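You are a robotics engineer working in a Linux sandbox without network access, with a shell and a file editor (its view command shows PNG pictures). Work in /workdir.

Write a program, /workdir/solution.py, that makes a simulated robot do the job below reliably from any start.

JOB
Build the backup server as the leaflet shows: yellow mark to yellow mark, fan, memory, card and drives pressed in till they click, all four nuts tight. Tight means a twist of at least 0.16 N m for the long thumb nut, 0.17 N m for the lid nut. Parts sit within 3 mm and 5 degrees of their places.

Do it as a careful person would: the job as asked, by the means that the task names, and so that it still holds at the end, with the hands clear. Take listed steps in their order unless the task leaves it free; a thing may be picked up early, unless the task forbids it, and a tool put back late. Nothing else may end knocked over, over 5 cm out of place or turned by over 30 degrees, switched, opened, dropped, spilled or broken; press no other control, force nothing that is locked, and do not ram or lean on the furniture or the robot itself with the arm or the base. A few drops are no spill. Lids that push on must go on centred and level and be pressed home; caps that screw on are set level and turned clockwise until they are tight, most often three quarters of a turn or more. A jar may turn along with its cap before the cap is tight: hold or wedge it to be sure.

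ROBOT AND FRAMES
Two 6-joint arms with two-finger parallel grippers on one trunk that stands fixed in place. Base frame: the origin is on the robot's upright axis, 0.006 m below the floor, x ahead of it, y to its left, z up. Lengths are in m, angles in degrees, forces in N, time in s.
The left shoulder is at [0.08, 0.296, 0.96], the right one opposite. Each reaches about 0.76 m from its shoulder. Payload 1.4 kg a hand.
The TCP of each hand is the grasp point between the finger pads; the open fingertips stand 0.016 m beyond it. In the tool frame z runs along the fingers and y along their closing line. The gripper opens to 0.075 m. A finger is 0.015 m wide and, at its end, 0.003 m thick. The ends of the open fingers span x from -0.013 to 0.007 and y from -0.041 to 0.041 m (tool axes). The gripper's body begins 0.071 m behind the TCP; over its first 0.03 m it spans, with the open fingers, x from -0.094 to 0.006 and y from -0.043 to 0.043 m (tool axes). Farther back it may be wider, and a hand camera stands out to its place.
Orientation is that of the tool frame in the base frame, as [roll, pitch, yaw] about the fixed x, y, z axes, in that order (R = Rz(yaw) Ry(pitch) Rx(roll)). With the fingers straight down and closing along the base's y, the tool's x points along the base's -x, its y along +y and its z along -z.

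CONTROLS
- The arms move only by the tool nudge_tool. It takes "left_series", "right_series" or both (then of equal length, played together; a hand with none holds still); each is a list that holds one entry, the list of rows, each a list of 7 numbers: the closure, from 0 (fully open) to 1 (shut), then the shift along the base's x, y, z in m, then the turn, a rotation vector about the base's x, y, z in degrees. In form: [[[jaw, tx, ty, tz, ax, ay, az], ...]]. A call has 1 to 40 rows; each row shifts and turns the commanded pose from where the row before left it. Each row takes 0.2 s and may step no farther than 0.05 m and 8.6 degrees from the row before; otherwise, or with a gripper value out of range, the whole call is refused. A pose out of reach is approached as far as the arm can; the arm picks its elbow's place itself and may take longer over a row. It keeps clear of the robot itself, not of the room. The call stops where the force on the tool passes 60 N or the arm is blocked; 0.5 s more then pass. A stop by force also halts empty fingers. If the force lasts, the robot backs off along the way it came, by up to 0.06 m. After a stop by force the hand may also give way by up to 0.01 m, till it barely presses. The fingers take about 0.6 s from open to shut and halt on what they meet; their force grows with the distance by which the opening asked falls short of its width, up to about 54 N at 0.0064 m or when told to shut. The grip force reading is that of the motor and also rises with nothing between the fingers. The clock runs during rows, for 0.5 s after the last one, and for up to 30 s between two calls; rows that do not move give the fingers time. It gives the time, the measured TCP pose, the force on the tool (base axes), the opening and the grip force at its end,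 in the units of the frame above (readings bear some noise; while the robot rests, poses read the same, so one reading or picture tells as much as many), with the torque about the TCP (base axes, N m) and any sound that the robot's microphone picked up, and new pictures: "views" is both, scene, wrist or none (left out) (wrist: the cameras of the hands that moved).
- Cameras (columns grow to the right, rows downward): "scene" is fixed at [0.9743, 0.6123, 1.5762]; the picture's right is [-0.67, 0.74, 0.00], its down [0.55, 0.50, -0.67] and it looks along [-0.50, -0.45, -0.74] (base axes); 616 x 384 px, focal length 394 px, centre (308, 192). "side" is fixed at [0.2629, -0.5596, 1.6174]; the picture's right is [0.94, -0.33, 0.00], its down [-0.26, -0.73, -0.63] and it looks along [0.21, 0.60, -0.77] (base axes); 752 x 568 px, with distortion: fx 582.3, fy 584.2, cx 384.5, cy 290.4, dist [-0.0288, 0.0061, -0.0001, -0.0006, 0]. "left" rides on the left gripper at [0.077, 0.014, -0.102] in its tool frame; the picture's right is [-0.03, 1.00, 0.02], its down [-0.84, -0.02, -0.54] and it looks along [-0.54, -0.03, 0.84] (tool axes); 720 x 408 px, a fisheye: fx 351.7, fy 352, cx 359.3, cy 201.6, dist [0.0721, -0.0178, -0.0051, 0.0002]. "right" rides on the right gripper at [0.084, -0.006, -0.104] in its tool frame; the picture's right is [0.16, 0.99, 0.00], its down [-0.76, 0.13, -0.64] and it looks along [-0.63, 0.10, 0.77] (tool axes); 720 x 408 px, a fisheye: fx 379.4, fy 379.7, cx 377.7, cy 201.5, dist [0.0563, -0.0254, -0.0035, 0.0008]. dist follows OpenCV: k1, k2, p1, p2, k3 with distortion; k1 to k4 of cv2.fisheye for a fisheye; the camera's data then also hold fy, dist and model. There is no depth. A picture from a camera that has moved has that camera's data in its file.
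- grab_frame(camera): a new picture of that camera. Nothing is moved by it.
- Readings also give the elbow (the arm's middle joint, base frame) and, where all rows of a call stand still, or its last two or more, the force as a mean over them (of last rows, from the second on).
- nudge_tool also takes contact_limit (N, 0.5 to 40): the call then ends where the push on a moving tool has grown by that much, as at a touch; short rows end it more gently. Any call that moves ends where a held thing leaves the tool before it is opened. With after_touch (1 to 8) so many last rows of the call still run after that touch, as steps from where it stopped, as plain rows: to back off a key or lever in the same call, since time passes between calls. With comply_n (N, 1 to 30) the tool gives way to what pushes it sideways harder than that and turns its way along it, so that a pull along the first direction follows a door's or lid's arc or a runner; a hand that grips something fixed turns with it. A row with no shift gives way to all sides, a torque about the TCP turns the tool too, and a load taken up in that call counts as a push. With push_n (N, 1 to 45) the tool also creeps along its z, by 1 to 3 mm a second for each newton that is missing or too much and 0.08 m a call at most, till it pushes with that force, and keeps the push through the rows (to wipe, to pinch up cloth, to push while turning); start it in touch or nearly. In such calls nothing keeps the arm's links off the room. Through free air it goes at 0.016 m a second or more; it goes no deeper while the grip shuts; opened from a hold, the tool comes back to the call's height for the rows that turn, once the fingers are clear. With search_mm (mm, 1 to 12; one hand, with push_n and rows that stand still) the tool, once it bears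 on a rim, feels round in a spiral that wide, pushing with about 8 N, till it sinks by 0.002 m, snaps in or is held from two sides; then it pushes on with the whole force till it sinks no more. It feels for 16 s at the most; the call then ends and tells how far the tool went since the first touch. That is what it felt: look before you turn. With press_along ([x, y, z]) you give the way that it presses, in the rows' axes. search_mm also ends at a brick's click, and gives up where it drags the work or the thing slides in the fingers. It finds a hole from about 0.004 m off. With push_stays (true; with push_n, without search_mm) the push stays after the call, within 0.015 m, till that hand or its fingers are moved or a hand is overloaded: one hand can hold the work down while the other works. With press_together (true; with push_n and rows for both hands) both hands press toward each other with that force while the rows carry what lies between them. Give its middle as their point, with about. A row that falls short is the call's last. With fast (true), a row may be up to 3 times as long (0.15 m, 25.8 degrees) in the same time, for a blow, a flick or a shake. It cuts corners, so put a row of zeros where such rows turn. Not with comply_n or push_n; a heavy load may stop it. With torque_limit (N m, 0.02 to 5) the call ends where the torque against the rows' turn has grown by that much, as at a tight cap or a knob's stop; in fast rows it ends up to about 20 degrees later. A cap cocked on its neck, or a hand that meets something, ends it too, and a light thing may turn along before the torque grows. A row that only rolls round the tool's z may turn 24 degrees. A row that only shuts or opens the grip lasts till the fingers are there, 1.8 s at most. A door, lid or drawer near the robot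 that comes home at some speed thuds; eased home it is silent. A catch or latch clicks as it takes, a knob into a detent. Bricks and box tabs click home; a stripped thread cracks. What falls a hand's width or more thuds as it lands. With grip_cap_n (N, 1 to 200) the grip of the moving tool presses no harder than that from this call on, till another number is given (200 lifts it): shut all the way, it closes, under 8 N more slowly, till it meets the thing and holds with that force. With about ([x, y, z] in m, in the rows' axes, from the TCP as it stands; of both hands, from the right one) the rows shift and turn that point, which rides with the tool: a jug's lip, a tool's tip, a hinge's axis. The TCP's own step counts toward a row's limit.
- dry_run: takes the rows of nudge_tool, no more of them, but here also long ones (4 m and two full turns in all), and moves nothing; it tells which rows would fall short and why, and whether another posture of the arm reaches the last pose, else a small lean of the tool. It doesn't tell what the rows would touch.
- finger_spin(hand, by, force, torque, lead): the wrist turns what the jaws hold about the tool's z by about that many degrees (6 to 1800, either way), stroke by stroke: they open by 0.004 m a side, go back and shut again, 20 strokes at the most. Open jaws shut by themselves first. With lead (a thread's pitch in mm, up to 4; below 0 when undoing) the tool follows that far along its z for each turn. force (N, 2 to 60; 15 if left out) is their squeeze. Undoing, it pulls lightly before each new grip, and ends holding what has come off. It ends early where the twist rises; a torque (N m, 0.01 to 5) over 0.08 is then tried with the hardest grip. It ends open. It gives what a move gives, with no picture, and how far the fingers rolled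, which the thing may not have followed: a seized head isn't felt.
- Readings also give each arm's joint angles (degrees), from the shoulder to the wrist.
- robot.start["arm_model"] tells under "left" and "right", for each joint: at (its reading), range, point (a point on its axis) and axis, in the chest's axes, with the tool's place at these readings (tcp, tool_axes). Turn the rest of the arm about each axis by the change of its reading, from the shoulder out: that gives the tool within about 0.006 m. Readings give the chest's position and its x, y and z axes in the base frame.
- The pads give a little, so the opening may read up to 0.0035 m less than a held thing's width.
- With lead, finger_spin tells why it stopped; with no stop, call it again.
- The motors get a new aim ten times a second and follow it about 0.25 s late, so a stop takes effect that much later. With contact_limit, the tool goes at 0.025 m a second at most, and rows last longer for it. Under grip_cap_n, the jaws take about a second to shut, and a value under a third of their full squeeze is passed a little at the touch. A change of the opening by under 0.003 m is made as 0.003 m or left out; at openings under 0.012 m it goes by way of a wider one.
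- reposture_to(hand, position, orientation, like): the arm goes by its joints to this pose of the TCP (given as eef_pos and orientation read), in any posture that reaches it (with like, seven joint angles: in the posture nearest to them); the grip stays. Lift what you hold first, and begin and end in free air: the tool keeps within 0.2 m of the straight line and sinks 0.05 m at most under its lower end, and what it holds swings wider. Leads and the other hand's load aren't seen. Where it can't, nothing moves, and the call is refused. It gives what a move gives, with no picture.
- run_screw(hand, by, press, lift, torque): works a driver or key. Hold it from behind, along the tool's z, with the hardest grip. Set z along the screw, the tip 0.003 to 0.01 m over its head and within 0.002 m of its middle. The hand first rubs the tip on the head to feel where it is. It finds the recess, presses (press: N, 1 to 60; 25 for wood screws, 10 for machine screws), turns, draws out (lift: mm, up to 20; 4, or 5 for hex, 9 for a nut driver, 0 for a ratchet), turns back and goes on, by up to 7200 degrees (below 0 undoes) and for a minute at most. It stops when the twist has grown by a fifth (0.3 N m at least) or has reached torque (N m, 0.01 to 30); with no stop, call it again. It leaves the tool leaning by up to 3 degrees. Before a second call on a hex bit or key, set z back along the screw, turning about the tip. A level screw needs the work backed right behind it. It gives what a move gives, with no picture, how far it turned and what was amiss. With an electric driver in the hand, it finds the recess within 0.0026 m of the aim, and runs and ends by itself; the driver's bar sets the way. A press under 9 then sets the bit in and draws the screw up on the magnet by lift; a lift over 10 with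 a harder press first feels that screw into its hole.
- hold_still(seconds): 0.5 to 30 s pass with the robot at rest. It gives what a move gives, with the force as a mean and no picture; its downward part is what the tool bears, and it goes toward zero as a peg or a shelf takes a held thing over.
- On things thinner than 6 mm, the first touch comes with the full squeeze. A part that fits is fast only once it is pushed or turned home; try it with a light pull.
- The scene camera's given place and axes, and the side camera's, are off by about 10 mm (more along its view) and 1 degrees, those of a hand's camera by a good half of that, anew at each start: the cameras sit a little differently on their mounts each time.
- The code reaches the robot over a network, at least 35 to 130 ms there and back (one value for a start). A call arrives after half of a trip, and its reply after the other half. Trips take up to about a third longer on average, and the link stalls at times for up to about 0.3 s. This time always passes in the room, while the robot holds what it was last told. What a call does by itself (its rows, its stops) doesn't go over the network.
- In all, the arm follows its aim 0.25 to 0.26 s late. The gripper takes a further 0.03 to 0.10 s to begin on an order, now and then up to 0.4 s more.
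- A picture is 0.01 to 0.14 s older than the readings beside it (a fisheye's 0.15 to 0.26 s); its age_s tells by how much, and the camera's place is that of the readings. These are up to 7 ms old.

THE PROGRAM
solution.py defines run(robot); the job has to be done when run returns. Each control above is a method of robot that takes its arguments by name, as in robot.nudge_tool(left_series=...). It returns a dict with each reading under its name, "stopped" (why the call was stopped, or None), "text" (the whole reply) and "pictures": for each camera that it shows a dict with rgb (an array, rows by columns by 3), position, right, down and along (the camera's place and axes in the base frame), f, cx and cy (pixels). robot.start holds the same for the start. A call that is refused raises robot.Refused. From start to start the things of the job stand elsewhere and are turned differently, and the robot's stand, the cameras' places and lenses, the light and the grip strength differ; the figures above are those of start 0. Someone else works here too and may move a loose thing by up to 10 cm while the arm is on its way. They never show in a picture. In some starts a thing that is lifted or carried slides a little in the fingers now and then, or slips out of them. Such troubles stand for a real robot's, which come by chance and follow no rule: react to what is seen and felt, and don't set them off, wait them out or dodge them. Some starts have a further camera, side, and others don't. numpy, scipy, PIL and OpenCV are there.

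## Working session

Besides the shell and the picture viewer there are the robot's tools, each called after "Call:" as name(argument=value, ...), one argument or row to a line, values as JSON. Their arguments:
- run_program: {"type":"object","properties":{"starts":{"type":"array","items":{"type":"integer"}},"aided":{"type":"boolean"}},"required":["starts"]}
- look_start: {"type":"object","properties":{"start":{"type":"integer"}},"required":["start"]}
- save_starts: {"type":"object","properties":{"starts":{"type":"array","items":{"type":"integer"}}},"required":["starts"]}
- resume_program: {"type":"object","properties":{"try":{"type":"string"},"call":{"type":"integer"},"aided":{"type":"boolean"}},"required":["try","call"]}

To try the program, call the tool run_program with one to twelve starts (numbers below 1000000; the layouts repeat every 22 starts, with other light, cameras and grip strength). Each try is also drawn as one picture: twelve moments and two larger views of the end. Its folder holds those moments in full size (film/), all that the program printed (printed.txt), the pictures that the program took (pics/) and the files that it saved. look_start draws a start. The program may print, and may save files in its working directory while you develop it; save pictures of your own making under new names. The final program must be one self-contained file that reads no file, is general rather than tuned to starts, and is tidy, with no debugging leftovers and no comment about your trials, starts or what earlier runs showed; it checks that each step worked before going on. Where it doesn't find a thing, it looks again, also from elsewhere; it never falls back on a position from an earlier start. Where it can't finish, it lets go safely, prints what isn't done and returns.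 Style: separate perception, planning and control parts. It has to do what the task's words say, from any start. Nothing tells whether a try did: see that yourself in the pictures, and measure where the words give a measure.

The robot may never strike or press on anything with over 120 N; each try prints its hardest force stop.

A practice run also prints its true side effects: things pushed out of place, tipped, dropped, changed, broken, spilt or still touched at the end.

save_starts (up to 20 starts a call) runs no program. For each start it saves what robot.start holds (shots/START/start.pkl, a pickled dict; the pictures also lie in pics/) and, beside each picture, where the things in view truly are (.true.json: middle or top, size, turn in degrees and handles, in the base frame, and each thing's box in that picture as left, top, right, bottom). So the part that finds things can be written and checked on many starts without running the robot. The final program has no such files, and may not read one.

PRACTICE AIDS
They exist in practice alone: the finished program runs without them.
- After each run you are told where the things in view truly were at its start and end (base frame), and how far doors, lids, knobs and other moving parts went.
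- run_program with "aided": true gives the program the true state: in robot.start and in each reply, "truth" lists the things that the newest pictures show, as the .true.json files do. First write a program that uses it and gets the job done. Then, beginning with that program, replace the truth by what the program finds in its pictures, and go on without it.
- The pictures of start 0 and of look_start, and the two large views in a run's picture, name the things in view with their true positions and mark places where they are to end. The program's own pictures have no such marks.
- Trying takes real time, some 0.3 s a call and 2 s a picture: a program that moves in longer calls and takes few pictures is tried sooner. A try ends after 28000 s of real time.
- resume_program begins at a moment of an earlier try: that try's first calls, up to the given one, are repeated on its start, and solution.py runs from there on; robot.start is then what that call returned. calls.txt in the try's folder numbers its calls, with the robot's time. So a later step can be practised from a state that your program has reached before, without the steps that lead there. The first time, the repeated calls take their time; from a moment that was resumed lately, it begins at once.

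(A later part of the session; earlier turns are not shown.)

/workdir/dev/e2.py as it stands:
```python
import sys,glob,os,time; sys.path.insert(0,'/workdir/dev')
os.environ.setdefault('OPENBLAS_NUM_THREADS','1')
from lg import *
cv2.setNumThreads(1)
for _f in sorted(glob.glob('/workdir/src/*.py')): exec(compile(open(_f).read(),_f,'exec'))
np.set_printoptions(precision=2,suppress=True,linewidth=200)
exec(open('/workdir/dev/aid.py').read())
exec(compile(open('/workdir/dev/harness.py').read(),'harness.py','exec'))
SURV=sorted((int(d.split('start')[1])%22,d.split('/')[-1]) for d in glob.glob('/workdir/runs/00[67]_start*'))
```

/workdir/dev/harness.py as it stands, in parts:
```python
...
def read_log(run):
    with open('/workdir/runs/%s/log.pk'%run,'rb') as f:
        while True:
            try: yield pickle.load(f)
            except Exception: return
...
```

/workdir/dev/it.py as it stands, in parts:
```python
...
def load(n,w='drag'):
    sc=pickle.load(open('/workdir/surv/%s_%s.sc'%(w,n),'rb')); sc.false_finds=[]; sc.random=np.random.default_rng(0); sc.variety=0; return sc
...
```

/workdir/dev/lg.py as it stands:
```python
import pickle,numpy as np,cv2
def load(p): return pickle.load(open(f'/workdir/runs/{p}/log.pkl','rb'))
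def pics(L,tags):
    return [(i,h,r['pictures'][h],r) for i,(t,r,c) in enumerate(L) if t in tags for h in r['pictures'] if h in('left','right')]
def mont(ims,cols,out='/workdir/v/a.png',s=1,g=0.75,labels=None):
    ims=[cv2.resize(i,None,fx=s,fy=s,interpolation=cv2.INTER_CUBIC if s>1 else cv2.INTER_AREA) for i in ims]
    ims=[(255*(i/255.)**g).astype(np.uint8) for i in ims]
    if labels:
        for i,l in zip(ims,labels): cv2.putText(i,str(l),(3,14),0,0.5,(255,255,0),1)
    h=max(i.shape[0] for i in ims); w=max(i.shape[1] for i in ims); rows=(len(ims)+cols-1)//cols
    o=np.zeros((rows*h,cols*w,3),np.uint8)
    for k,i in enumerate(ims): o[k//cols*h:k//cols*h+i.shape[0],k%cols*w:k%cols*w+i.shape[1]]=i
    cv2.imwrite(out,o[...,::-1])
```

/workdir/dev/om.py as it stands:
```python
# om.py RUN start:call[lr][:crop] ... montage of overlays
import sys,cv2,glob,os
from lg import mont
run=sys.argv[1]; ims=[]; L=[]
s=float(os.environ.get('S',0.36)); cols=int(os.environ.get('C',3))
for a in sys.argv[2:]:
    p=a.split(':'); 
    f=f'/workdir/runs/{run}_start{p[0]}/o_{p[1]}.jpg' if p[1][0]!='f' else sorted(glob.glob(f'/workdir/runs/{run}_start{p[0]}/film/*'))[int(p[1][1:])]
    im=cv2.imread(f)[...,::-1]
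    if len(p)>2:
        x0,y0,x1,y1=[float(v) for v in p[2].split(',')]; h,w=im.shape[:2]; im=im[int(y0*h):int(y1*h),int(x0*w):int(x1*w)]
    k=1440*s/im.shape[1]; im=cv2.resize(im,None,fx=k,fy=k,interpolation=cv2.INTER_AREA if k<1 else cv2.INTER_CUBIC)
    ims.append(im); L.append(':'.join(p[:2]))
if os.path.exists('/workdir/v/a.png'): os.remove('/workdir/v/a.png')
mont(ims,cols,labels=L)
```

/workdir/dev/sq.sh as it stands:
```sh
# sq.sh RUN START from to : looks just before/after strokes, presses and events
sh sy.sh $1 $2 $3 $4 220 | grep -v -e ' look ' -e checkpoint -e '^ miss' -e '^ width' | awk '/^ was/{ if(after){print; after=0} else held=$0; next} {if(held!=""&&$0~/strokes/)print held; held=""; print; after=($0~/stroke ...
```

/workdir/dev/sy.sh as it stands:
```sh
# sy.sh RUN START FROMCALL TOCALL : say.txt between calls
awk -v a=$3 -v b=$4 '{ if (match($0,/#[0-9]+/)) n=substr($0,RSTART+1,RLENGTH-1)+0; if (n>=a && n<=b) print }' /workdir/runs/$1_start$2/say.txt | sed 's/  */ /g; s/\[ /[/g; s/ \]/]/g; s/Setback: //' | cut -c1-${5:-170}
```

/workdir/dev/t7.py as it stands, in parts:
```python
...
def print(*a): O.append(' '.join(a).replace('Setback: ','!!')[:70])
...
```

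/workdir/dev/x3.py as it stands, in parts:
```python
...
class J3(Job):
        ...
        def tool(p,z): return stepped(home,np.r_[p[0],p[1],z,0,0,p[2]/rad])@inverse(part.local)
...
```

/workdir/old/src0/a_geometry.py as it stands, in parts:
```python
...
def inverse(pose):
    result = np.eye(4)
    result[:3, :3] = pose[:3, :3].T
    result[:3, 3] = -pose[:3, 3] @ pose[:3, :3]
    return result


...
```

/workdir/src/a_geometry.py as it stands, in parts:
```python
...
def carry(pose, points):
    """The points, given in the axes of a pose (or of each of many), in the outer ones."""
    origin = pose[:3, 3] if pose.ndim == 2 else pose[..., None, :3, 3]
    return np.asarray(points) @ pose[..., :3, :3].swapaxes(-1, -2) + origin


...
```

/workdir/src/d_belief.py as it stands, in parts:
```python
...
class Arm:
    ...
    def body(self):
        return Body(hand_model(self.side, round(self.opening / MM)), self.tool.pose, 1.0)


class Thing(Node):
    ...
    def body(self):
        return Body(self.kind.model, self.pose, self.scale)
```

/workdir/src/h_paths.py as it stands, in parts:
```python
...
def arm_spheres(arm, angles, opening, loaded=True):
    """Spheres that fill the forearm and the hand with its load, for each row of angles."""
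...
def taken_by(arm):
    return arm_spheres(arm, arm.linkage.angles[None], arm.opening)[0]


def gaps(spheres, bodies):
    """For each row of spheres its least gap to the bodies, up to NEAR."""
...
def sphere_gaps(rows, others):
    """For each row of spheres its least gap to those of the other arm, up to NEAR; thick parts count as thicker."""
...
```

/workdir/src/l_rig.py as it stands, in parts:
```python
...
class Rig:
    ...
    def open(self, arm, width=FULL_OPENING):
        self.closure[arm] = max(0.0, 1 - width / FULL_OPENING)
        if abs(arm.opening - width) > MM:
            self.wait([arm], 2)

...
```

```bash
cd /workdir/dev; sh sy.sh 017 85 90 112 200 | tail -14; echo; sh sy.sh 017 81 981 1068 180 | head -30; python om.py 017 85:151r 85:151l 81:1000r 2>&1 | tail -3; ls ../runs/017_start81 | grep '^o_10[0-6]' | tr '\n' ' '
```

```text
 #94 look l:frame 0.69/230 d7.8 r:frame 0.70/308 d6.4
* slid #96 frame [0.61 -0.06 98.98] [0.47 -0.07 86.98] off [1. 1. 1.]
== checkpoint pbring_frame call 96 t 206.4 cpu 56
* STEP 0 processor
* pick #96 proce r(lean 0 off 0 wedge 0) slant 1
 #98 look r:board 1.00/85 d2.8 r:proce 0.97/242 d2.6 MISS frame
 #102 look r:proce 0.97/242 d3.5
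 miss [-1. 0. -0.9 -0.3 0.3 -0.2]
 width 38.7/39.0 13.5
 #110 look r:proce 0.95/238 d3.3
 in hand [0.7 0. -2.8 -0.2 -0.1 -0.]
 vantage True el 23 d 0.29 apart 75 cpu 0.1
== checkpoint ov0 call 112 t 238.3 cpu 57

 #981 look r:frame 0.67/165 d0.6 l:frame 0.86/159 d0.2 r:sink 0.80/132 d0.2 l:sink 0.75/47 d0.4 r:drive 0.99/114 d0.9 l:drive 0.79/271 d1.4
* => drive est 0.2 0.1 0.1 true [-0.3 -0.2 1.5 0. 0.] click True
== checkpoint p8 call 981 t 1608.3 cpu 161
* STEP 9 backup drive
* pick #981 drive r(lean 0 off 0 wedge 0) slant 0
 #984 look r:board 0.94/155 d1.5 r:drive 0.91/138 d1.4
 #988 look r:drive 0.71/146 d2.0
 miss [1.5 -1.1 1.8 -0. -0.4 -0.]
 width 8.4/9.1 50.7
 #996 look r:drive 0.84/147 d4.0
 in hand [2. 0.5 4.2 -2. -1.6 0.3]
 vantage True el 23 d 0.29 apart 77 cpu 0.1
== checkpoint ov9 call 998 t 1641.9 cpu 162
 #999 look r:frame 0.71/178 d1.1 l:frame 0.72/125 d2.5 r:sink 0.90/133 d0.2 l:sink 0.82/48 d1.4 r:drive 0.76/191 d3.4
 was [0.3 0.8 50.3] est [0.2 1.4 50. -1.2 -0.2 -0.2] true [-1.2 6.3 35. -180. 2.]
 #1004 look r:frame 0.74/147 d1.4 l:frame 0.82/124 d0.1 r:sink 0.86/127 d0.6 l:sink 0.76/48 d0.4 r:drive 0.75/188 d6.0
 was [-0. -3.1 43.2] est [0.7 0.4 43.2 2.7 -0.2 0.2] true [-0.5 3. 28.7 -179. 3.]
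 #1005 look r:frame 0.65/171 d0.3 l:frame 0.80/124 d0.2 r:sink 0.88/128 d1.1 l:sink 0.71/48 d0.6 r:drive 0.77/187 d2.9
 was [0.7 0.4 43.2] est [0.7 0.6 42.7 2.7 -0.1 0.2] true [-0.5 3. 28.7 -179. 3.]
 #1010 look r:frame 0.71/149 d1.3 l:frame 0.78/125 d0.1 r:sink 0.88/127 d1.0 l:sink 0.68/48 d0.2 r:drive 0.77/185 d8.0
 was [-0. -4.2 39.8] est [-0.5 2.6 37.7 6. -0.6 0.3] true [-0.6 2. 26.6 -179. 5.]
 #1015 look r:frame 0.76/154 d0.7 l:frame 0.79/124 d0.2 r:sink 0.80/159 d0.2 l:sink 0.71/49 d0.3 r:drive 0.85/131 d2.2
 was [-0.5 1.1 40.2] est [-0.6 2.2 40. 1.3 -0.1 -0.2] true [-1.4 4.2 29.8 -180. 2.]
 #1020 look r:frame 0.67/159 d0.4 l:frame 0.79/125 d0.1 r:sink 0.82/159 d0.8 l:sink 0.85/49 d0.6 r:drive 0.65/165 d1.1
 was [-0.5 0.3 39.6] est [-0.4 0.9 39.7 0.2 0. -0.2] true [-0.4 4.1 29.8 -180. 2.]
 strokes 3 z 36.4 34.4 33.4
 #1029 look r:frame 0.63/166 d1.8 l:frame 0.80/125 d0.2 r:sink 0.77/156 d0.6 l:sink 0.77/49 d0.3 r:drive 0.79/150 d6.1
 was [2.2 -7.5 33.4] est [1. -3.1 34.8 3. -0.2 0.1] true [0.2 -0.2 23.5 -180. 9.]
 #1031 look r:frame 0.62/181 d2.2 l:frame 0.80/124 d0.0 r:sink 0.84/158 d1.5 l:sink 0.68/49 d0.2 r:drive 0.89/101 d10.6 l:drive 0.67/239 d6.7
 was [0.8 -5.3 35.8] est [2.1 2.9 22.3 7.4 -1.8 -0.3] true [0.2 -0.2 23.5 -180. 9.]
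    im=cv2.imread(f)[...,::-1]
       ~~~~~~~~~~~~~^^^^^^^^^^
TypeError: 'NoneType' object is not subscriptable
o_1004l.jpg o_1004r.jpg o_1005l.jpg o_1005r.jpg o_1010l.jpg o_1010r.jpg o_1015l.jpg o_1015r.jpg o_1020l.jpg o_1020r.jpg o_1029l.jpg o_1029r.jpg o_1031l.jpg o_1031r.jpg o_1036l.jpg o_1036r.jpg o_103l.jpg o_103r.jpg o_1041l.jpg o_1041r.jpg o_1046l.jpg o_1046r.jpg o_1051l.jpg o_1051r.jpg o_1056l.jpg o_1056r.jpg o_1061l.jpg o_1061r.jpg o_1066l.jpg o_1066r.jpg o_106r.jpg 
```

```bash
cd /workdir/dev; cat om.py; python om.py 017 85:151r 85:151l 81:1020r 81:1020l; sh sy.sh 017 81 1031 1068 150 | grep was | head -8
```

```text
# om.py RUN start:call[lr][:crop] ... montage of overlays
import sys,cv2,glob,os
from lg import mont
run=sys.argv[1]; ims=[]; L=[]
s=float(os.environ.get('S',0.36)); cols=int(os.environ.get('C',3))
for a in sys.argv[2:]:
    p=a.split(':'); 
    f=f'/workdir/runs/{run}_start{p[0]}/o_{p[1]}.jpg' if p[1][0]!='f' else sorted(glob.glob(f'/workdir/runs/{run}_start{p[0]}/film/*'))[int(p[1][1:])]
    im=cv2.imread(f)[...,::-1]
    if len(p)>2:
        x0,y0,x1,y1=[float(v) for v in p[2].split(',')]; h,w=im.shape[:2]; im=im[int(y0*h):int(y1*h),int(x0*w):int(x1*w)]
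    k=1440*s/im.shape[1]; im=cv2.resize(im,None,fx=k,fy=k,interpolation=cv2.INTER_AREA if k<1 else cv2.INTER_CUBIC)
    ims.append(im); L.append(':'.join(p[:2]))
if os.path.exists('/workdir/v/a.png'): os.remove('/workdir/v/a.png')
mont(ims,cols,labels=L)
 was [0.8 -5.3 35.8] est [2.1 2.9 22.3 7.4 -1.8 -0.3] true [0.2 -0.2 23.5 -180. 9.]
 was [-6.1 39.5 27.2] est [-2.8 37.1 27.5 6.3 0.4 -0.1] true [-2.3 35.9 29.8 -180. 7.]
 was [-3.3 35.5 27.7] est [-2.3 37.2 27.5 7.3 0.4 -0.1] true [-1.4 34.8 29.8 -180. 8.]
 was [-2.3 36.6 27.6] est [-2.2 37.1 27.4 7.1 0.2 -0.] true [-1.4 34.8 29.8 -180. 8.]
 was [-2.5 36.9 27.2] est [-2.1 36.7 27.3 7.2 0.5 -0.3] true [-1.5 33.7 29.8 -180. 8.]
 was [-3.8 28.1 25.4] est [-3.2 30.3 25.9 7.7 0.8 -0.3] true [-2. 28.5 27.7 -180. 10.]
 was [-7.6 41. 26.8] est [-6.9 37.8 27.4 5.9 1.2 0.4] true [-4.3 37.2 29.8 -180. 8.]
 was [-4.4 20.4 23.8] est [-2.5 32.7 24.8 13.9 -0.9 -0.5] true [-2.2 26.4 25.6 179. 15.]
```

View /workdir/v/a.png

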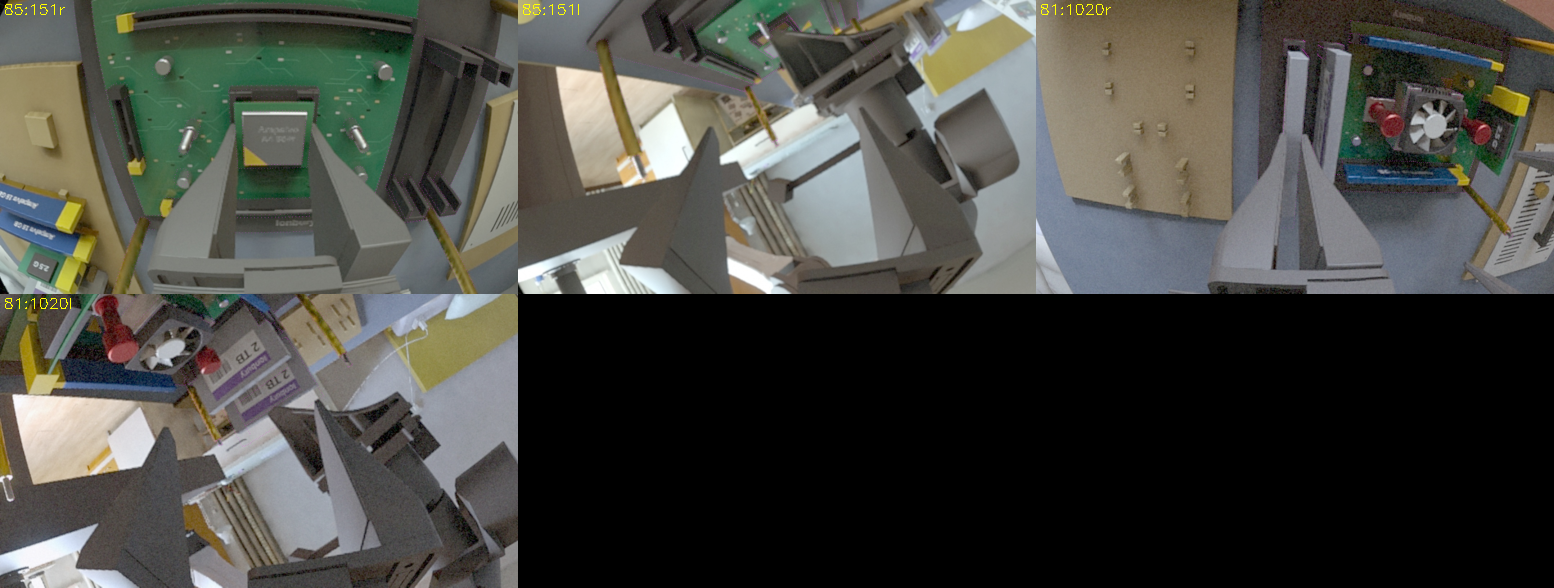

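```bash
cd /workdir/dev; cat harness.py | head -80; sed -n 1,213p ../src/c_view.py | sed -n '/^def rough_fit/,$p'
```

```text
# dev harness: logging robot, aided acquisition, checkpoints
PART_KINDS=tuple(s.kind for s in SEATS)
import pickle,time,traceback,copyreg,sys,types
_mod=types.ModuleType('sol'); _mod.__dict__.update({k:v for k,v in globals().items() if isinstance(v,type)}); sys.modules['sol']=_mod
for _k,_v in list(globals().items()):
    if isinstance(_v,type) and _v.__module__ in(__name__,'builtins','sol') and _k==_v.__name__: _v.__module__='sol'
def _kind(n): return [v for v in globals().values() if isinstance(v,Kind) and v.name==n][0]
_kind.__module__='sol'; _mod._kind=_kind
Kind.__reduce__=lambda s:(_kind,(s.name,))
class D: truth=[]; n=0; t=0; quiet=False
def say(*a):
    with open('say.txt','a') as f: print(*a,file=f)
class LogRobot:
    def __init__(s,robot):
        s.robot=robot; s.start=robot.start; s.Refused=robot.Refused; s.f=open('log.pk','wb'); s.note('start',{},robot.start)
    def note(s,name,kw,r):
        pickle.dump((name,kw,r),s.f); s.f.flush(); D.t=r.get('t',D.t); D.last=r
        if r.get('truth'): D.truth=r['truth']+[t for t in D.truth if sum(o['name']==t['name'] for o in r['truth'])<sum(k.name==t['name'] for k in PART_KINDS+(FRAME,))+(t['name'].endswith('board')) and not any(o['name']==t['name'] and norm(np.array(o['centre'])-t['centre'])<.012 for o in r['truth'])]
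    def __getattr__(s,name):
        def f(**kw):
            r=getattr(s.robot,name)(**kw); D.n+=1; s.note(name,kw,r)
            ex=[l for l in r['text'].split('\n') if not l.startswith(('t:','left_','right_','left joints allow','right joints allow','chest','stops so far','stopped'))]
            if (ex or r.get('stopped')) and name!='grab_frame': say('   #%d'%D.n,name,r.get('stopped'),'|',' / '.join(ex)[:400])
            return r
        return f
def true_rel(scene,th):
    """true middle of a thing in the frame's axes (nominal mm), yaw, tilt"""
    f=[t for t in D.truth if t['name']=='server frame'][0]; s0=f['size'][0]/.26
    t=min((t for t in D.truth if t['name']==th.kind.name),key=lambda t:norm(th.middle-t['centre']))
    p=carry(inverse(true_poses(f,FRAME,s0)[0]),t['centre'])/s0
    return np.r_[(p-turn(Z,t['yaw']-f['yaw'])[:3,:3]@th.kind.model.middle)*1000,wrapped(t['yaw']-f['yaw']),t['tilt']]
def checkpoint(obj,name):
    pickle.dump((obj,D.truth),open('ck_%s_%d.pkl'%(name,D.n),'wb')); say('== checkpoint',name,'call',D.n,'t',D.t,'cpu %.0f'%time.process_time())
Rig.__getstate__=lambda s:{k:v for k,v in s.__dict__.items() if k!='robot'}
def read_log(run):
    with open('/workdir/runs/%s/log.pk'%run,'rb') as f:
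        while True:
            try: yield pickle.load(f)
            except Exception: return
class FakeRobot:
    """kinematics only"""
    class Refused(Exception): pass
    def __init__(s,scene):
        s.p={a.name:a.reading.copy() for a in scene.arms}; s.w={a.name:a.opening for a in scene.arms}; s.t=0; s.start=s.reply()
    def reply(s):
        from scipy.spatial.transform import Rotation as Ro
        r=dict(t=s.t,stopped=None,text='t:',pictures={})
        for h,p in s.p.items(): r.update({h+'_eef_pos':p[:3,3].tolist(),h+'_orientation':Ro.from_matrix(p[:3,:3]).as_euler('xyz',degrees=True),h+'_grip_width':s.w[h],h+'_ft_force':[0,0,0],h+'_mean force':[0,0,0],h+'_wrist_torque':[0,0,0],h+'_gripper_force':0})
        return r
    def nudge_tool(s,**kw):
        k=3 if kw.get('fast') else 1
        for h in s.p:
            for row in kw.get(h+'_series',[[]])[0]:
                row=np.array(row); assert norm(row[1:4])<=.05*k and norm(row[4:])<=8.6*k and 0<=row[0]<=1,row
                s.p[h]=stepped(s.p[h],np.r_[row[1:4],np.radians(row[4:])]); s.w[h]=max(.075*(1-row[0]),getattr(D,'width',.01)*(row[0]==1)); s.t+=.2
        s.t+=.6; return s.reply()
    def finger_spin(s,**kw): return s.reply()
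def restore(path):
    j,D.truth=pickle.load(open(glob.glob('/workdir/runs/'+path)[0],'rb')); return j
def rough_fit(view, body, others, hand, covariance):
    """The pose, within its doubt, at which the body's edges look best, found by narrowing random trials."""
    offsets = (1.5, 2.5, 4, 6.5, 10)
    edges = outline(view, body, others, 260, offsets, margin=-25)
    if len(edges.pixels) < 12:
        return body.pose
    root = np.linalg.cholesky(covariance)
    flow = view.flow(carry(body.pose, edges.points), body.pose[:3, 3]).reshape(-1, 6) @ root
    spreads, modes = np.linalg.svd(flow / np.sqrt(len(edges.pixels)), full_matrices=False)[1:]
    if spreads[0] < 1.5:
        return body.pose
    flow = (modes @ flow.T).astype(np.float32)
    random = np.random.default_rng(0)
    best = np.zeros((1, 6))
    first = np.searchsorted(offsets[:-1], min(spreads[0] / 2, edges.pixels.std(0).max() / 2))
    for level in [*range(first, -1, -1), 0]:
        scatter = np.minimum(1.0, offsets[level] / spreads) if len(best) > 1 else 1.3
        count = int(np.clip(np.prod(1 + spreads / offsets[level]) * 25, 200, 3000)) if len(best) == 1 else 300
        trials = np.vstack([best, np.resize(best, (count, 6)) + scatter * random.standard_normal((count, 6))])
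        pixels = edges.pixels.astype(np.float32) + (trials.astype(np.float32) @ flow).reshape(len(trials), -1, 2)
        reach = (offsets[level] * edges.across).astype(np.float32)
        scores = likeness(hand, pixels, reach, edges.colours[level]) - 0.002 * np.square(trials).sum(1)
        best = trials[np.argsort(-scores)[:15]]
    return stepped(body.pose, root @ (best[0] @ modes))


def nearest_edges(view, edges, reach):
    """For each outline point the offset (px) of the likeliest edge across it, and whether there is one."""
    steps = np.arange(-reach - 2, reach + 3.0)
    lines = edges.pixels[:, None] + edges.across[:, None] * steps[:, None]
    along = 1.5 * edges.across[:, None, ::-1] * (1, -1)
    profiles = sum(sample(view.image, lines + k * along) for k in (-1, 0, 1)) / 3
    slopes = (profiles[:, 2:] - profiles[:, :-2]) / 2
    direction, unknown = expected_change(edges.colours[0])
    size = norm(slopes)
    before, here, after = size[:, :-2], size[:, 1:-1], size[:, 2:]
    fitting = unknown[:, None] | (np.einsum('nsk,nk->ns', slopes[:, 1:-1], direction) > 0.3 * here)
    merit = ((here >= after) & (here > before) & (here > 2.5) & fitting) * np.sqrt(here)
    best = np.arange(len(size)), (merit * np.exp(-np.square(steps[2:-2] / reach))).argmax(1)
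    fraction = 0.5 * (before - after)[best] / ((before + after - 2 * here)[best] - 1e-9)
    lighter = slopes[:, 1:-1, 0][best] / (here[best] + 1e-9)
    return steps[2:-2][best[1]] + np.clip(fraction, -0.5, 0.5), merit[best] > 0, lighter


def fine_fit(view, body, others, expected, covariance):
    """Draws the body onto the nearest edges.

    Further unknowns take up the glow of light into dark, and how far the edges, all together and each
    by itself, lie from where the model has them.
    """
    pose = body.pose
    slack = 0.3 * MM * view.focal[0] / norm(carry(pose, body.model.middle))
    for reach in 4 + int(slack), 2 + int(slack):
        edges = outline(view, body._replace(pose=pose), others, 700, (1.2, 2.5), creases=True)
        clean = (edges.colours[0] == edges.colours[1]).all(0)
        if clean.sum() < 12:
            return Fit(pose, np.zeros((6, 6)), 0.0, 0.0, 0)
        edges = Outline(*(a[clean] for a in edges[:4]), edges.colours[:, :, clean], edges.share)
        offsets, found, lighter = nearest_edges(view, edges, reach)
        slopes = np.einsum('nk,nkj->nj', edges.across, view.flow(carry(pose, edges.points), pose[:3, 3]))
        lines = edges.lines[:, None] == np.unique(edges.lines)
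        slopes = np.c_[slopes, 0.25 * lighter, np.full(len(found), slack), lines * np.hypot(slack, 0.15)]
        prior, so_far, step = np.eye(slopes.shape[1]), np.zeros(slopes.shape[1]), np.zeros(slopes.shape[1])
        prior[:6, :6], so_far[:6] = inverse(covariance), step_between(expected, pose)
        for tolerance in np.geomspace(reach * 0.6, np.hypot(0.8, slack), 6):
            misses = offsets - slopes[:, :8] @ step[:8]
            weights = found / np.square(1 + np.square(misses / tolerance)) / 0.7 ** 2
            information = slopes.T @ (slopes * weights[:, None]) + prior
            step = np.linalg.solve(information, slopes.T @ (weights * offsets) - prior @ so_far)
        pose = stepped(pose, step)
    information = inverse(inverse(information)[:6, :6]) - prior[:6, :6]
    score = (found & (abs(offsets - slopes[:, :8] @ step[:8]) < np.hypot(1.0, slack))) @ balance(edges.colours[0])
    return Fit(pose, information, float(score), edges.share, int((np.diff(edges.colours[0], axis=0) != 0).sum()))
```

```bash
cd /workdir/dev; cat > rd.py <<'E'
# rd.py RUN_start arm from to : readings
import sys,pickle,numpy as np
run,h,a,b=sys.argv[1],{'l':'left','r':'right'}[sys.argv[2]],int(sys.argv[3]),int(sys.argv[4])
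with open('/workdir/runs/%s/log.pk'%run,'rb') as f:
    n=0; cmd=None
    while n<=b:
        name,kw,r=pickle.load(f)
        if cmd is None: cmd=np.array(r[h+'_eef_pos'])
        if h+'_series' in kw: cmd=cmd+np.array(kw[h+'_series'][0])[:,1:4].sum(0)
        if n>=a and h+'_series' in kw and 'views' not in kw: print(n,(np.array(kw[h+'_series'][0])[:,1:4].sum(0)*1e3).round(1),(np.array(r[h+'_eef_pos'])*1e3).round(1),r[h+'_ft_force'],r[h+'_wrist_torque'],round(r[h+'_grip_width']*1e3,1))
        n+=1
E
python rd.py 017_start85 r 111 136; cat > t.py <<'E'
from e2 import *
sc=pickle.load(open('/workdir/runs/017_start85/sc_151.pkl','rb'))
a=sc.arms[1]; S=arm_spheres(a,a.linkage.angles[None],a.opening,False)
print(a.linkage.angles)
for t in sc.things:
    if t is not a.load:
        g=np.array([gaps(S[:,k:k+1],[t.body()])[0] for k in range(S.shape[1])])
        if g.min()<.02: print(t.kind.name,g.min()*1e3,carry(inverse(a.tool.pose),S[0,g.argmin(),:3])*1e3)
print(sphere_gaps(S,taken_by(sc.arms[0])))
E
python t.py
```

```text
111 [ 10.  162.2   6.1] [474.2 -79.2 809.4] [-4.5, -2.7, 1.8] [0.01, 0.03, 0.02] 38.7
114 [ -3.1  -1.2 -18.7] [469.6 -82.1 791.3] [-9.6, -4.7, 0.2] [-0.02, -0.05, 0.0] 38.7
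115 [ 1.5  1.7 -0.7] [470.3 -80.5 787.9] [-6.2, -3.1, 0.1] [0.0, -0.06, 0.02] 38.7
117 [-2.   0.7 -7.8] [469.4 -78.6 782.3] [-0.3, 0.6, -0.4] [-0.04, 0.02, -0.04] 38.7
120 [-0.8 -2.  -8. ] [468.5 -78.6 774.5] [-2.1, -0.9, -1.2] [0.01, -0.05, 0.02] 38.7
121 [ 0.6 -2.   1.4] [469.6 -79.8 774.1] [5.0, 2.3, 0.5] [-0.1, -0.02, 0.05] 38.7
122 [-0.5 -0.8  2.2] [468.8 -81.  774.1] [2.3, 1.3, -0.3] [-0.01, -0.03, -0.01] 38.7
123 [0.4 0.4 2.4] [467.5 -80.9 774.5] [8.9, 3.8, -1.5] [-0.01, -0.01, 0.0] 38.7
125 [ 1.7 -0.6 -0.2] [469.4 -82.4 777.2] [-5.4, -2.2, 0.6] [0.04, -0.01, 0.03] 38.7
126 [-0.   1.  -2.1] [470.7 -82.  776.7] [-0.2, 0.9, 0.9] [-0.02, 0.0, -0.03] 38.7
127 [-1.3  0.6 -1.2] [469.6 -81.2 776.3] [-4.5, -1.9, 0.0] [0.03, -0.01, 0.03] 38.7
129 [-1.1  0.8 -2.2] [468.5 -81.5 773.9] [-4.4, -2.8, 0.2] [0.01, -0.01, 0.0] 38.7
130 [0.1 1.1 0.8] [468.5 -81.1 774. ] [-5.1, -3.1, 0.9] [-0.02, -0.06, 0.0] 38.7
131 [0.2 0.7 0.8] [468.7 -80.5 774.7] [-13.4, -6.1, 0.4] [0.0, -0.08, 0.05] 38.7
133 [-0.6  0.6 -0.8] [469.2 -80.5 774.9] [-1.7, -0.5, -0.2] [-0.04, 0.0, 0.05] 38.7
134 [-1.1  0.6 -0.9] [469.6 -80.1 774.2] [11.9, 5.1, -0.5] [-0.03, -0.02, 0.01] 38.7
135 [-1.4  0.2  0.1] [469.  -79.7 774.1] [6.6, 2.1, 0.9] [-0.01, 0.01, 0.01] 38.7
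136 [-0.7 -0.2  0.4] [468.2 -81.  773.7] [-12.3, -5.0, 0.5] [-0.03, -0.11, 0.03] 38.7
[25.65 68.83 31.24 82.67 -1.21 25.72]
server frame -2.3772764472641446 [ 6.92 21.44 22.25]
[0.03]
```

```bash
cd /workdir/dev; sh sq.sh 017 85 961 1100 | cut -c1-150 | tail -22; echo; sh sq.sh 017 71 1031 1320 | cut -c1-130 | grep -v vantage | tail -24
```

```text
 press -22.0 [0.2 -0.6 -4.3 -0.3 0.5 -0.1] [1.3 0.2 17.8]
 press -32.0 [-1. -2.5 -10.8 -0.6 0.6 -0.1] [-0.8 0.1 26.]
 press -42.0 [-3.3 -1.5 -14.9 -0.9 1.4 0.1] [3. 0.8 33.8]
 press -50.0 [-4.1 -1.3 -16.2 -0.8 1.7 0.1] [-1.5 -1.6 42.4]
 pressed #1050 False 
 z-9.2 est [0.9 -19.2 -6.3 -2.8 0.3 -0.4] true [1.6 -10.3 7.2 0. 21.]
 strokes 1 z -5.6
 z-5.6 est [0.8 -18.4 -5. -3.3 0.2 -0.5] true [1.6 -10.3 7.2 0. 21.]
 strokes 1 z -4.2
 z-4.2 est [0.4 -9.4 -2.8 0.1 0.1 0.1] true [0.4 -2.6 10.1 1. 24.]
 press -12.0 [1.8 0.2 -2.2 -0.1 -0.1 -0.] [-2.8 -0.6 8.7]
 press -22.0 [5.7 -0.6 -6.9 -0.4 -0.8 -0.2] [-1.2 0.7 16.9]
 press -32.0 [2.9 0.1 -10.1 -0.6 0.1 -0.1] [1.7 -0.6 25.7]
 press -42.0 [0.1 -0.3 -16. -0.8 0.9 -0.1] [0.9 -0.2 33.8]
 press -50.0 [-0.3 -1.6 -17.7 -0.8 1.2 -0.2] [-2.8 -1.5 42.4]
 pressed #1061 False 
 z-9.2 est [0.6 -19.4 -7. -1.7 0. -0.] true [1.6 -11.2 6.2 0. 23.]
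 vantage True el 23 d 0.28 apart 79 cpu 0.0
 vantage True el 51 d 0.20 apart 103 cpu 0.0
!! the network card has not stayed in its seat.
* survey #1092 scale 1.037 card:None
!! no network card was within reach.

 z11.4 est [-0.4 0.1 11. -0.1 0.2 -0.2] true [0. 0.1 10.9 0. 0.]
 strokes 20 z 8.4 8.4 8.3 8.3 7.9 7.8 7.9 7.7 8.0 7.7 7.7 8.0 7.8 8.5 8.2 8.4 8.7 8.3 9.2 7.9
 z7.9 est [0.3 0.6 7.6 -0.2 0. 0.5] true [0.9 -0.6 8. 1. 0.]
 z11.1 est [-0.8 -0.2 10.8 -0. 0. 0.] true [-0.1 -0.8 10.9 0. 0.]
 strokes 17 z 8.6 8.3 8.7 8.7 8.7 8.2 8.4 8.4 8.7 8.8 8.3 8.9 8.9 9.2 9.1 9.3 9.4
 z9.4 est [10.8 5.2 8.9 1.4 -1.6 1.6] true [10.3 3.5 8.9 2. 2.]
 z11.6 est [-0.6 -0.1 11.1 0. 0. -0.] true [-0.1 -0.8 11.9 0. 0.]
 strokes 15 z 9.4 9.1 8.6 8.4 8.8 8.8 9.0 8.9 8.9 8.8 9.0 9.3 9.0 9.6 8.8
 z8.8 est [6.2 10.4 7.9 1.1 -0.4 -0.7] true [6.6 9. 8. -1. 2.]
!! the network card does not go into its seat.
 z10.6 est [-0.6 -0.2 10.7 0.1 0.2 -0.] true [-0.1 -0.8 10.9 0. 0.]
 strokes 20 z 9.1 9.0 8.9 8.8 8.9 9.0 9.2 9.6 9.4 9.2 9.2 9.7 9.1 9.1 9.3 9.0 9.2 9.2 9.3 8.5
 z8.5 est [2. 2. 8.1 -0.6 0.3 0.3] true [2.6 1.6 8. 1. 1.]
 z10.6 est [-0.4 0. 11. -0. -0. -0.4] true [-1.2 0.1 10.9 0. 0.]
 strokes 20 z 9.0 9.0 8.6 8.7 8.8 8.7 8.5 8.4 8.6 8.7 8.7 9.2 8.7 9.1 8.7 8.8 8.6 8.4 8.8 8.7
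 z8.7 est [0.7 0.1 8.2 -0.6 0.1 -0.1] true [0.8 0.3 8.9 0. 1.]
 z10.2 est [0.5 0.3 9.6 0.3 -0. -0.] true [0.9 -0.6 9.9 0. 0.]
 strokes 20 z 8.3 8.2 8.5 7.8 7.9 7.9 8.5 8.1 8.5 8.4 8.3 8.5 8.1 8.7 8.4 8.9 8.9 8.9 9.3 8.8
 z8.8 est [1.2 0.6 8.5 -0.1 -0.5 0.2] true [0.8 0.3 8.9 0. 0.]
 z11.5 est [-0.1 0.3 11.3 0. 0.2 -0.2] true [-0.1 -0.8 11.9 0. 0.]
 strokes 4 z 7.3 7.4 7.2 7.3
 z7.3 est [1.2 0.3 7.4 -0.1 -0.2 -0.3] true [0.9 -0.6 8. 0. 0.]
!! the network card does not go into its seat.
* survey #1317 scale 1.015
```

```bash
cd /workdir/dev; sh sy.sh 017 85 930 1043 170 | grep -v -e checkpoint -e '^ miss' | grep -E -A0 '^\*|in hand|press|strokes|#10[1-4]. look|was' | tail -26
```

```text
 was [0.4 0.4 19.8] est [0.4 0.2 20.1 -0.2 0.4 -0.] true [1.2 0.3 19.6 0. 1.]
--
 was [1. 1.3 10.5] est [1.9 -0. 11.9 0.2 -0.1 0.4] true [2.2 -0.6 12.9 1. 0.]
--
 was [0.1 -0.4 11.1] est [-1.2 -1. 11.9 -0.1 -0.1 -0.3] true [-0.6 -1.7 12. 0. 0.]
--
 was [0.6 -1.1 13.5] est [0.3 -1.3 14.5 -0.2 0. 0.2] true [1.3 -1.6 14.9 1. 0.]
 strokes 6 z 5.0 5.0 4.5 3.9 3.6 3.6
 #1011 look r:frame 0.71/113 d2.6 l:frame 0.63/206 d0.7 r:sink 0.74/116 d1.1 l:sink 0.76/155 d0.8 r:card 0.90/201 d0.5 l:card 0.59/272 d2.4
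 was [1. -0.3 3.6] est [0.7 -0.9 6.4 1. 0.2 -0.] true [1.3 -1.6 7.2 0. 2.]
 strokes 1 z 6.1
 #1018 look r:frame 0.77/120 d1.3 l:frame 0.66/212 d0.4 r:sink 0.75/119 d0.6 l:sink 0.82/150 d0.3 r:card 0.91/206 d0.6 l:card 0.55/266 d3.4
 was [-2.3 6.5 6.1] est [-2.1 6.7 7.6 1.7 0.6 0.1] true [-0.9 5. 8.1 1. 2.]
 strokes 1 z 6.1
 #1025 look r:frame 0.77/124 d2.3 l:frame 0.59/205 d0.6 r:sink 0.79/115 d0.4 l:sink 0.83/153 d0.3 r:card 0.87/186 d0.8 l:card 0.61/263 d2.5
 was [2.2 -4.2 6.1] est [2. -5.1 8.3 0. 0.1 -0.] true [2.4 -5.4 9.1 1. 0.]
 strokes 1 z 7.3
 #1032 look r:frame 0.76/115 d1.0 l:frame 0.64/209 d0.4 r:sink 0.77/118 d0.8 l:sink 0.81/150 d0.3 r:card 0.90/199 d0.4 l:card 0.51/283 d2.4
 was [-0.4 1.1 7.3] est [-0.2 1.7 9.3 1.4 0.2 0.] true [0.2 1.2 10.1 1. 3.]
 strokes 1 z 8.6
 #1039 look r:frame 0.80/118 d1.9 l:frame 0.63/215 d0.4 r:sink 0.73/119 d0.6 l:sink 0.87/150 d0.1 r:card 0.92/213 d0.3
 was [0. 0.5 8.6] est [-0.2 -0.8 9.6 0.5 0.1 -0.2] true [0.3 -0.7 11. 0. 2.]
 press -12.0 [-3.6 -1.2 -5.4 -0.3 1.1 0.] [-4.8 -1.2 8.8]
 press -22.0 [-0.9 -0.3 -10.7 -0.3 0.7 -0.] [0.8 -0.3 14.3]
 press -32.0 [4. -0.5 -19.5 -0.7 -0.3 -0.1] [2.4 0. 17.6]
 pressed #1043 False 
```

```bash
cd /workdir/dev; for a in "70 425 480" "85 400 468" "87 195 232"; do sh sy.sh 017 $a 150 | grep -v -e checkpoint -e '^ was' -e twist -e vantage | tail -19; echo; done
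```

```text
 #435 look l:frame 0.71/234 d2.4 l:sink 0.84/182 d0.8 l:nut 0.98/128 d0.7
* => nut est 0.2 -0.8 0.6 true [-0. -0.3 0.5 -81. 0.] click False
* STEP 3 long thumb nut
* pick #435 nut r(lean 90 off 7 wedge 0) slant 1
 #438 look r:board 0.69/160 d11.6 r:nut 0.91/125 d9.0
 #444 look r:nut 0.97/136 d9.1
!! the fingers do not get round the long thumb nut.
* pick #453 nut r(lean 90 off 6 wedge 0) slant 8
 #455 look r:board 0.77/125 d10.5 r:nut 0.86/145 d17.2
!! the long thumb nut has been moved.
* survey #477 scale 1.004 board:(18, 0, 0) modul:(11, 82, 106)
* pick #477 nut r(lean 50 off 5 wedge 0) slant 37
 #480 look r:board 0.93/174 d11.9 r:nut 0.91/119 d0.9

 #412 look r:frame 0.76/260 d3.8 r:sink 0.88/124 d0.8 r:nut 0.96/124 d0.9
* => nut est 0.3 -1.1 0.2 true [0. -0.1 -0.2 -113. 0.] click False
* STEP 3 long thumb nut
* pick #412 nut r(lean 60 off 6 wedge 0) slant 28
 #414 look r:board 0.85/103 d17.3 r:nut 0.82/94 d11.3
 #420 look r:nut 0.65/87 d5.5
!! the fingers do not get round the long thumb nut.
* pick #429 nut r(lean 70 off 7 wedge 0) slant 20
 #431 look r:board 0.83/147 d15.7 r:nut 0.69/164 d3.0
 #437 look r:nut 0.53/156 d4.5
!! the fingers do not get round the long thumb nut.
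* survey #464 scale 1.038
* pick #464 nut r(lean 60 off 6 wedge 0) slant 28
 #467 look r:board 0.85/98 d13.5 r:nut 0.79/98 d11.2

 #195 look r:frame 0.84/204 d2.8 l:frame 0.65/262 d0.9 r:sink 0.90/174 d0.2 l:sink 0.83/145 d0.9
 strokes 5 z 8.9 2.3 -4.2 -3.9 -4.3
 #206 look r:frame 0.67/178 d3.8 l:frame 0.70/244 d1.0 r:sink 0.75/166 d0.3 l:sink 0.71/126 d2.1
 #210 look r:frame 0.75/223 d3.6 l:frame 0.72/285 d0.9 r:sink 0.97/132 d2.0 l:sink 0.84/156 d1.6
* => sink est 1.4 -0.7 0.3 true [1. -0.7 0.5 0. 0.] click False
* STEP 2 long thumb nut
* pick #210 nut r(lean 90 off 6 wedge 0) slant 3
 #213 look r:board 1.00/57 d3.2 r:nut 0.94/142 d4.3
 #217 look r:nut 0.95/139 d4.3
 miss [0.4 -0.2 1. -0. -0. 0.]
!! the fingers have missed the long thumb nut.
* pick #228 nut r(lean 50 off 5 wedge 0) slant 36
 #230 look r:board 0.99/73 d2.3 r:nut 0.91/118 d3.6
```

```bash
cd /workdir/dev; python om.py 017 70:438r 70:444r 70:455r 85:420r 85:437r 87:217r; python rd.py 017_start70 r 439 451; python rd.py 017_start85 r 415 427;  python rd.py 017_start87 r 218 226
```

```text
439 [11.8 12.5 -8.6] [ 600.4 -317.1  803.2] [-10.7, -0.7, -0.1] [0.04, -0.04, 0.02] 36.8
440 [-0.6 -0.2  1.3] [ 600.8 -316.9  803.5] [0.4, -0.6, 0.9] [0.02, -0.05, 0.02] 36.8
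441 [-1.  -0.4  0.9] [ 597.8 -316.6  804.1] [-5.4, -0.8, -0.7] [0.06, -0.04, 0.04] 36.8
442 [  4.7  -1.1 -22.3] [ 608.  -316.9  793. ] [-3.5, -0.2, 1.5] [0.13, -0.07, 0.0] 36.8
443 [-5.1 -0.6 -8. ] [ 606.9 -317.6  791.2] [-11.1, -0.5, 4.8] [0.22, -0.19, 0.0] 36.8
445 [ -0.    2.1 -10.7] [ 609.7 -315.1  791.7] [-4.6, -1.2, 6.9] [0.53, -0.26, 0.11] 36.8
446 [ -3.6  -0.5 -10.6] [ 610.1 -315.1  791.3] [-3.9, -1.4, 9.1] [0.71, -0.28, 0.09] 36.8
447 [0.8 0.1 1.5] [ 609.  -315.8  791.3] [4.5, -0.4, 8.3] [0.84, -0.18, 0.22] 36.5
448 [ 4.7  0.8 12.3] [ 610.2 -315.7  792.1] [-2.1, -1.2, 6.7] [0.52, -0.19, 0.08] 36.8
449 [-0.6  0.1 -2.1] [ 610.7 -315.4  792.9] [3.5, -0.2, 6.6] [0.73, -0.1, 0.12] 36.8
450 [ 0.5  0.5 16.8] [ 606.6 -315.6  792.8] [-3.8, -0.2, 2.9] [0.13, -0.13, 0.06] 36.8
415 [ -5.3 -21.4 -14.1] [ 534.2 -407.4  774.7] [-2.9, 0.7, 0.4] [0.04, 0.0, -0.01] 37.5
416 [ 1.8 -0.2  2.2] [ 536.3 -409.1  774.7] [-6.8, 1.2, 1.8] [0.06, -0.05, -0.05] 37.5
417 [-0.3  1.5  2.2] [ 535.1 -408.2  773.4] [0.1, -0.2, 0.3] [0.0, -0.01, 0.01] 37.5
418 [ -0.1 -10.1 -15.9] [ 536.9 -417.3  764.2] [-8.4, 1.6, 1.2] [-0.03, -0.04, -0.07] 37.5
419 [-2.  -0.9 -6.8] [ 536.  -418.   761.4] [2.8, 1.3, 2.1] [0.05, 0.0, -0.04] 37.5
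421 [-1.6 -3.1 -8.4] [ 535.8 -418.5  760.7] [-3.1, 2.8, 4.6] [0.01, 0.11, -0.05] 37.5
422 [-1.5 -2.6 -7.6] [ 536.1 -418.8  760.7] [7.5, 1.2, 6.5] [0.2, 0.19, 0.0] 37.5
423 [-0.1 -0.6 -2.5] [ 536.  -418.6  760.3] [0.3, 2.9, 7.4] [0.14, -0.03, 0.0] 37.5
424 [ 0.3 -0.3 -0.7] [ 535.6 -418.4  760.1] [-8.6, 2.9, 8.5] [0.08, -0.08, 0.08] 37.5
425 [ 0.4 -0.4 -0.5] [ 535.9 -418.6  760.4] [0.9, 2.1, 9.3] [0.1, 0.06, 0.1] 37.5
426 [ 5.8 22.1 43.1] [ 534.  -404.9  771.8] [-8.4, -1.0, -0.6] [0.09, -0.01, 0.02] 37.5
218 [-0.4  0.3 -3.5] [ 488.1 -303.3  764.5] [-2.9, -0.4, 1.4] [0.02, 0.01, -0.04] 28.4
219 [ 0.4  0.  -1.7] [ 488.4 -303.3  764.4] [-4.7, 0.6, 2.5] [0.0, -0.12, -0.01] 28.4
220 [ 0.1  0.  -1.6] [ 488.6 -303.3  764.4] [-3.6, 0.9, 2.9] [-0.04, -0.12, 0.01] 28.4
221 [-0.2  0.1 -1.6] [ 488.8 -303.5  764. ] [5.7, -0.9, 3.6] [-0.05, -0.03, -0.01] 28.4
222 [-0.4  0.3 -1.2] [ 488.8 -303.4  763.8] [4.0, -0.4, 4.0] [-0.06, -0.15, -0.05] 28.4
223 [0. 0. 0.] [ 488.9 -303.4  763.8] [2.4, -1.0, 3.7] [0.02, -0.1, -0.02] 14.5
224 [0. 0. 0.] [ 489.9 -302.1  764. ] [-3.2, 0.6, 3.3] [-0.06, -0.08, -0.01] 27.3
225 [ 3.6 -0.7 38.8] [ 488.1 -303.3  786.9] [0.1, 0.5, -1.6] [0.0, 0.0, -0.04] 27.3
```

View /workdir/v/a.png

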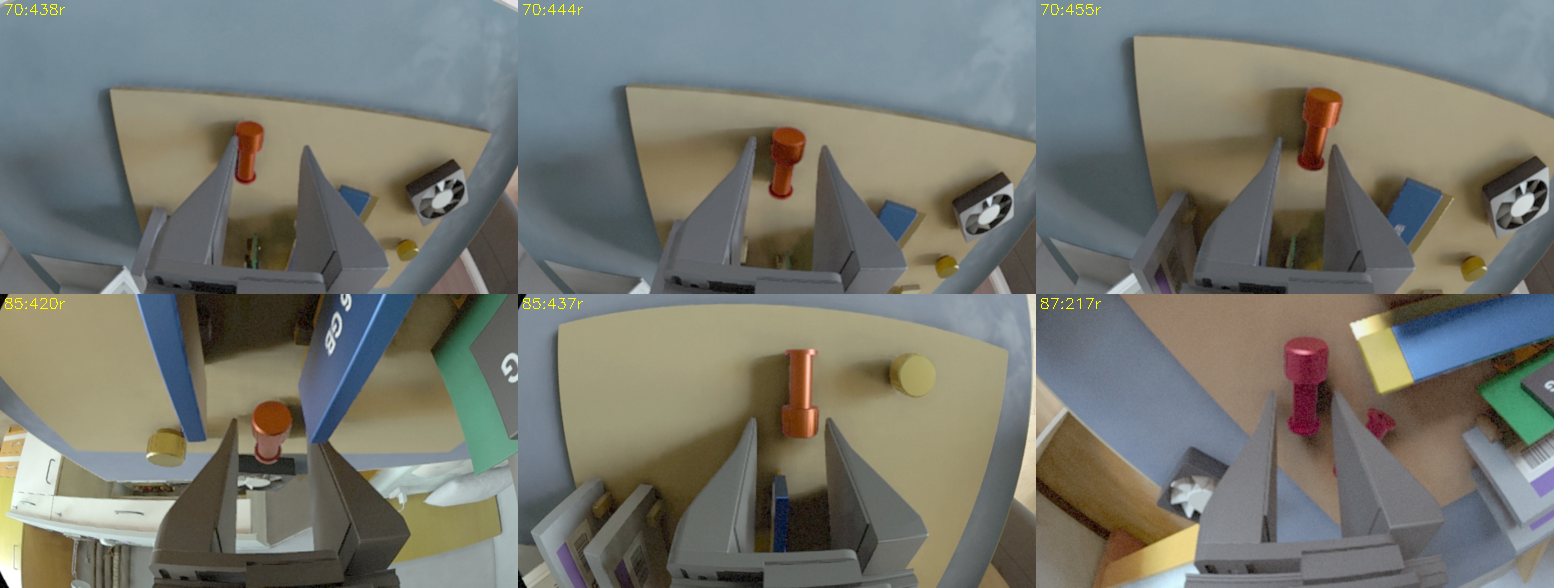

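```bash
cd /workdir/dev; cat > t.py <<'E'
from e2 import *
for s in (66,70,71,73,74,81,85,87):
    T={}
    for k,(n,kw,r) in enumerate(read_log('017_start%d'%s)):
        for t in r.get('truth') or []: T.setdefault(t['name'],t)
        if k>20: break
    f=T['server frame']; b=T['parts board']; s0=f['size'][0]/.26
    print(s,'%.3f'%s0,np.array(b['size'])/s0*1e3,np.array(T['lid board']['size'])/s0*1e3 if 'lid board' in T else '',(b['centre'][2]-b['size'][2]/2)*1e3,(f['centre'][2]-f['size'][2]/2)*1e3)
print([k for k in T])
E
python t.py; sed -n 1,162p ../src/g_survey.py | grep -n -i board | head -20
```

```text
96:        """Finds the table's edge, the leaflet, the lid and the boards round the frame."""
105:        for board, other in (scene.board, scene.lid), (scene.lid_board, scene.board):
106:            self.find_flat(top, board, self.open_cells(frame, other) & (scene.overhang(CHART) < -0.1), ON_TABLE, 0.5)
135:    def load_board(self):
136:        """Turns the parts board so that its tall racks are by the drives, and lets the parts on it go with it."""
137:        scene, board = self.scene, self.scene.board
139:        drives_side = sum(carry(inverse(board.pose), part.middle)[1] for part in parts if part.kind is DRIVE)
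140:        if drives_side < 0 and not scene.riders(board):
141:            board.local = board.local @ turn(Z, 180)
151:        if scene.board.found:
152:            self.follow(scene.board, scene.board.pose, ON_TABLE, 6)
161:        if scene.board.found:
162:            self.load_board()Traceback (most recent call last):
  File "/workdir/dev/t.py", line 7, in <module>
    f=T['server frame']; b=T['parts board']; s0=f['size'][0]/.26
                           ~^^^^^^^^^^^^^^^
KeyError: 'parts board'
```

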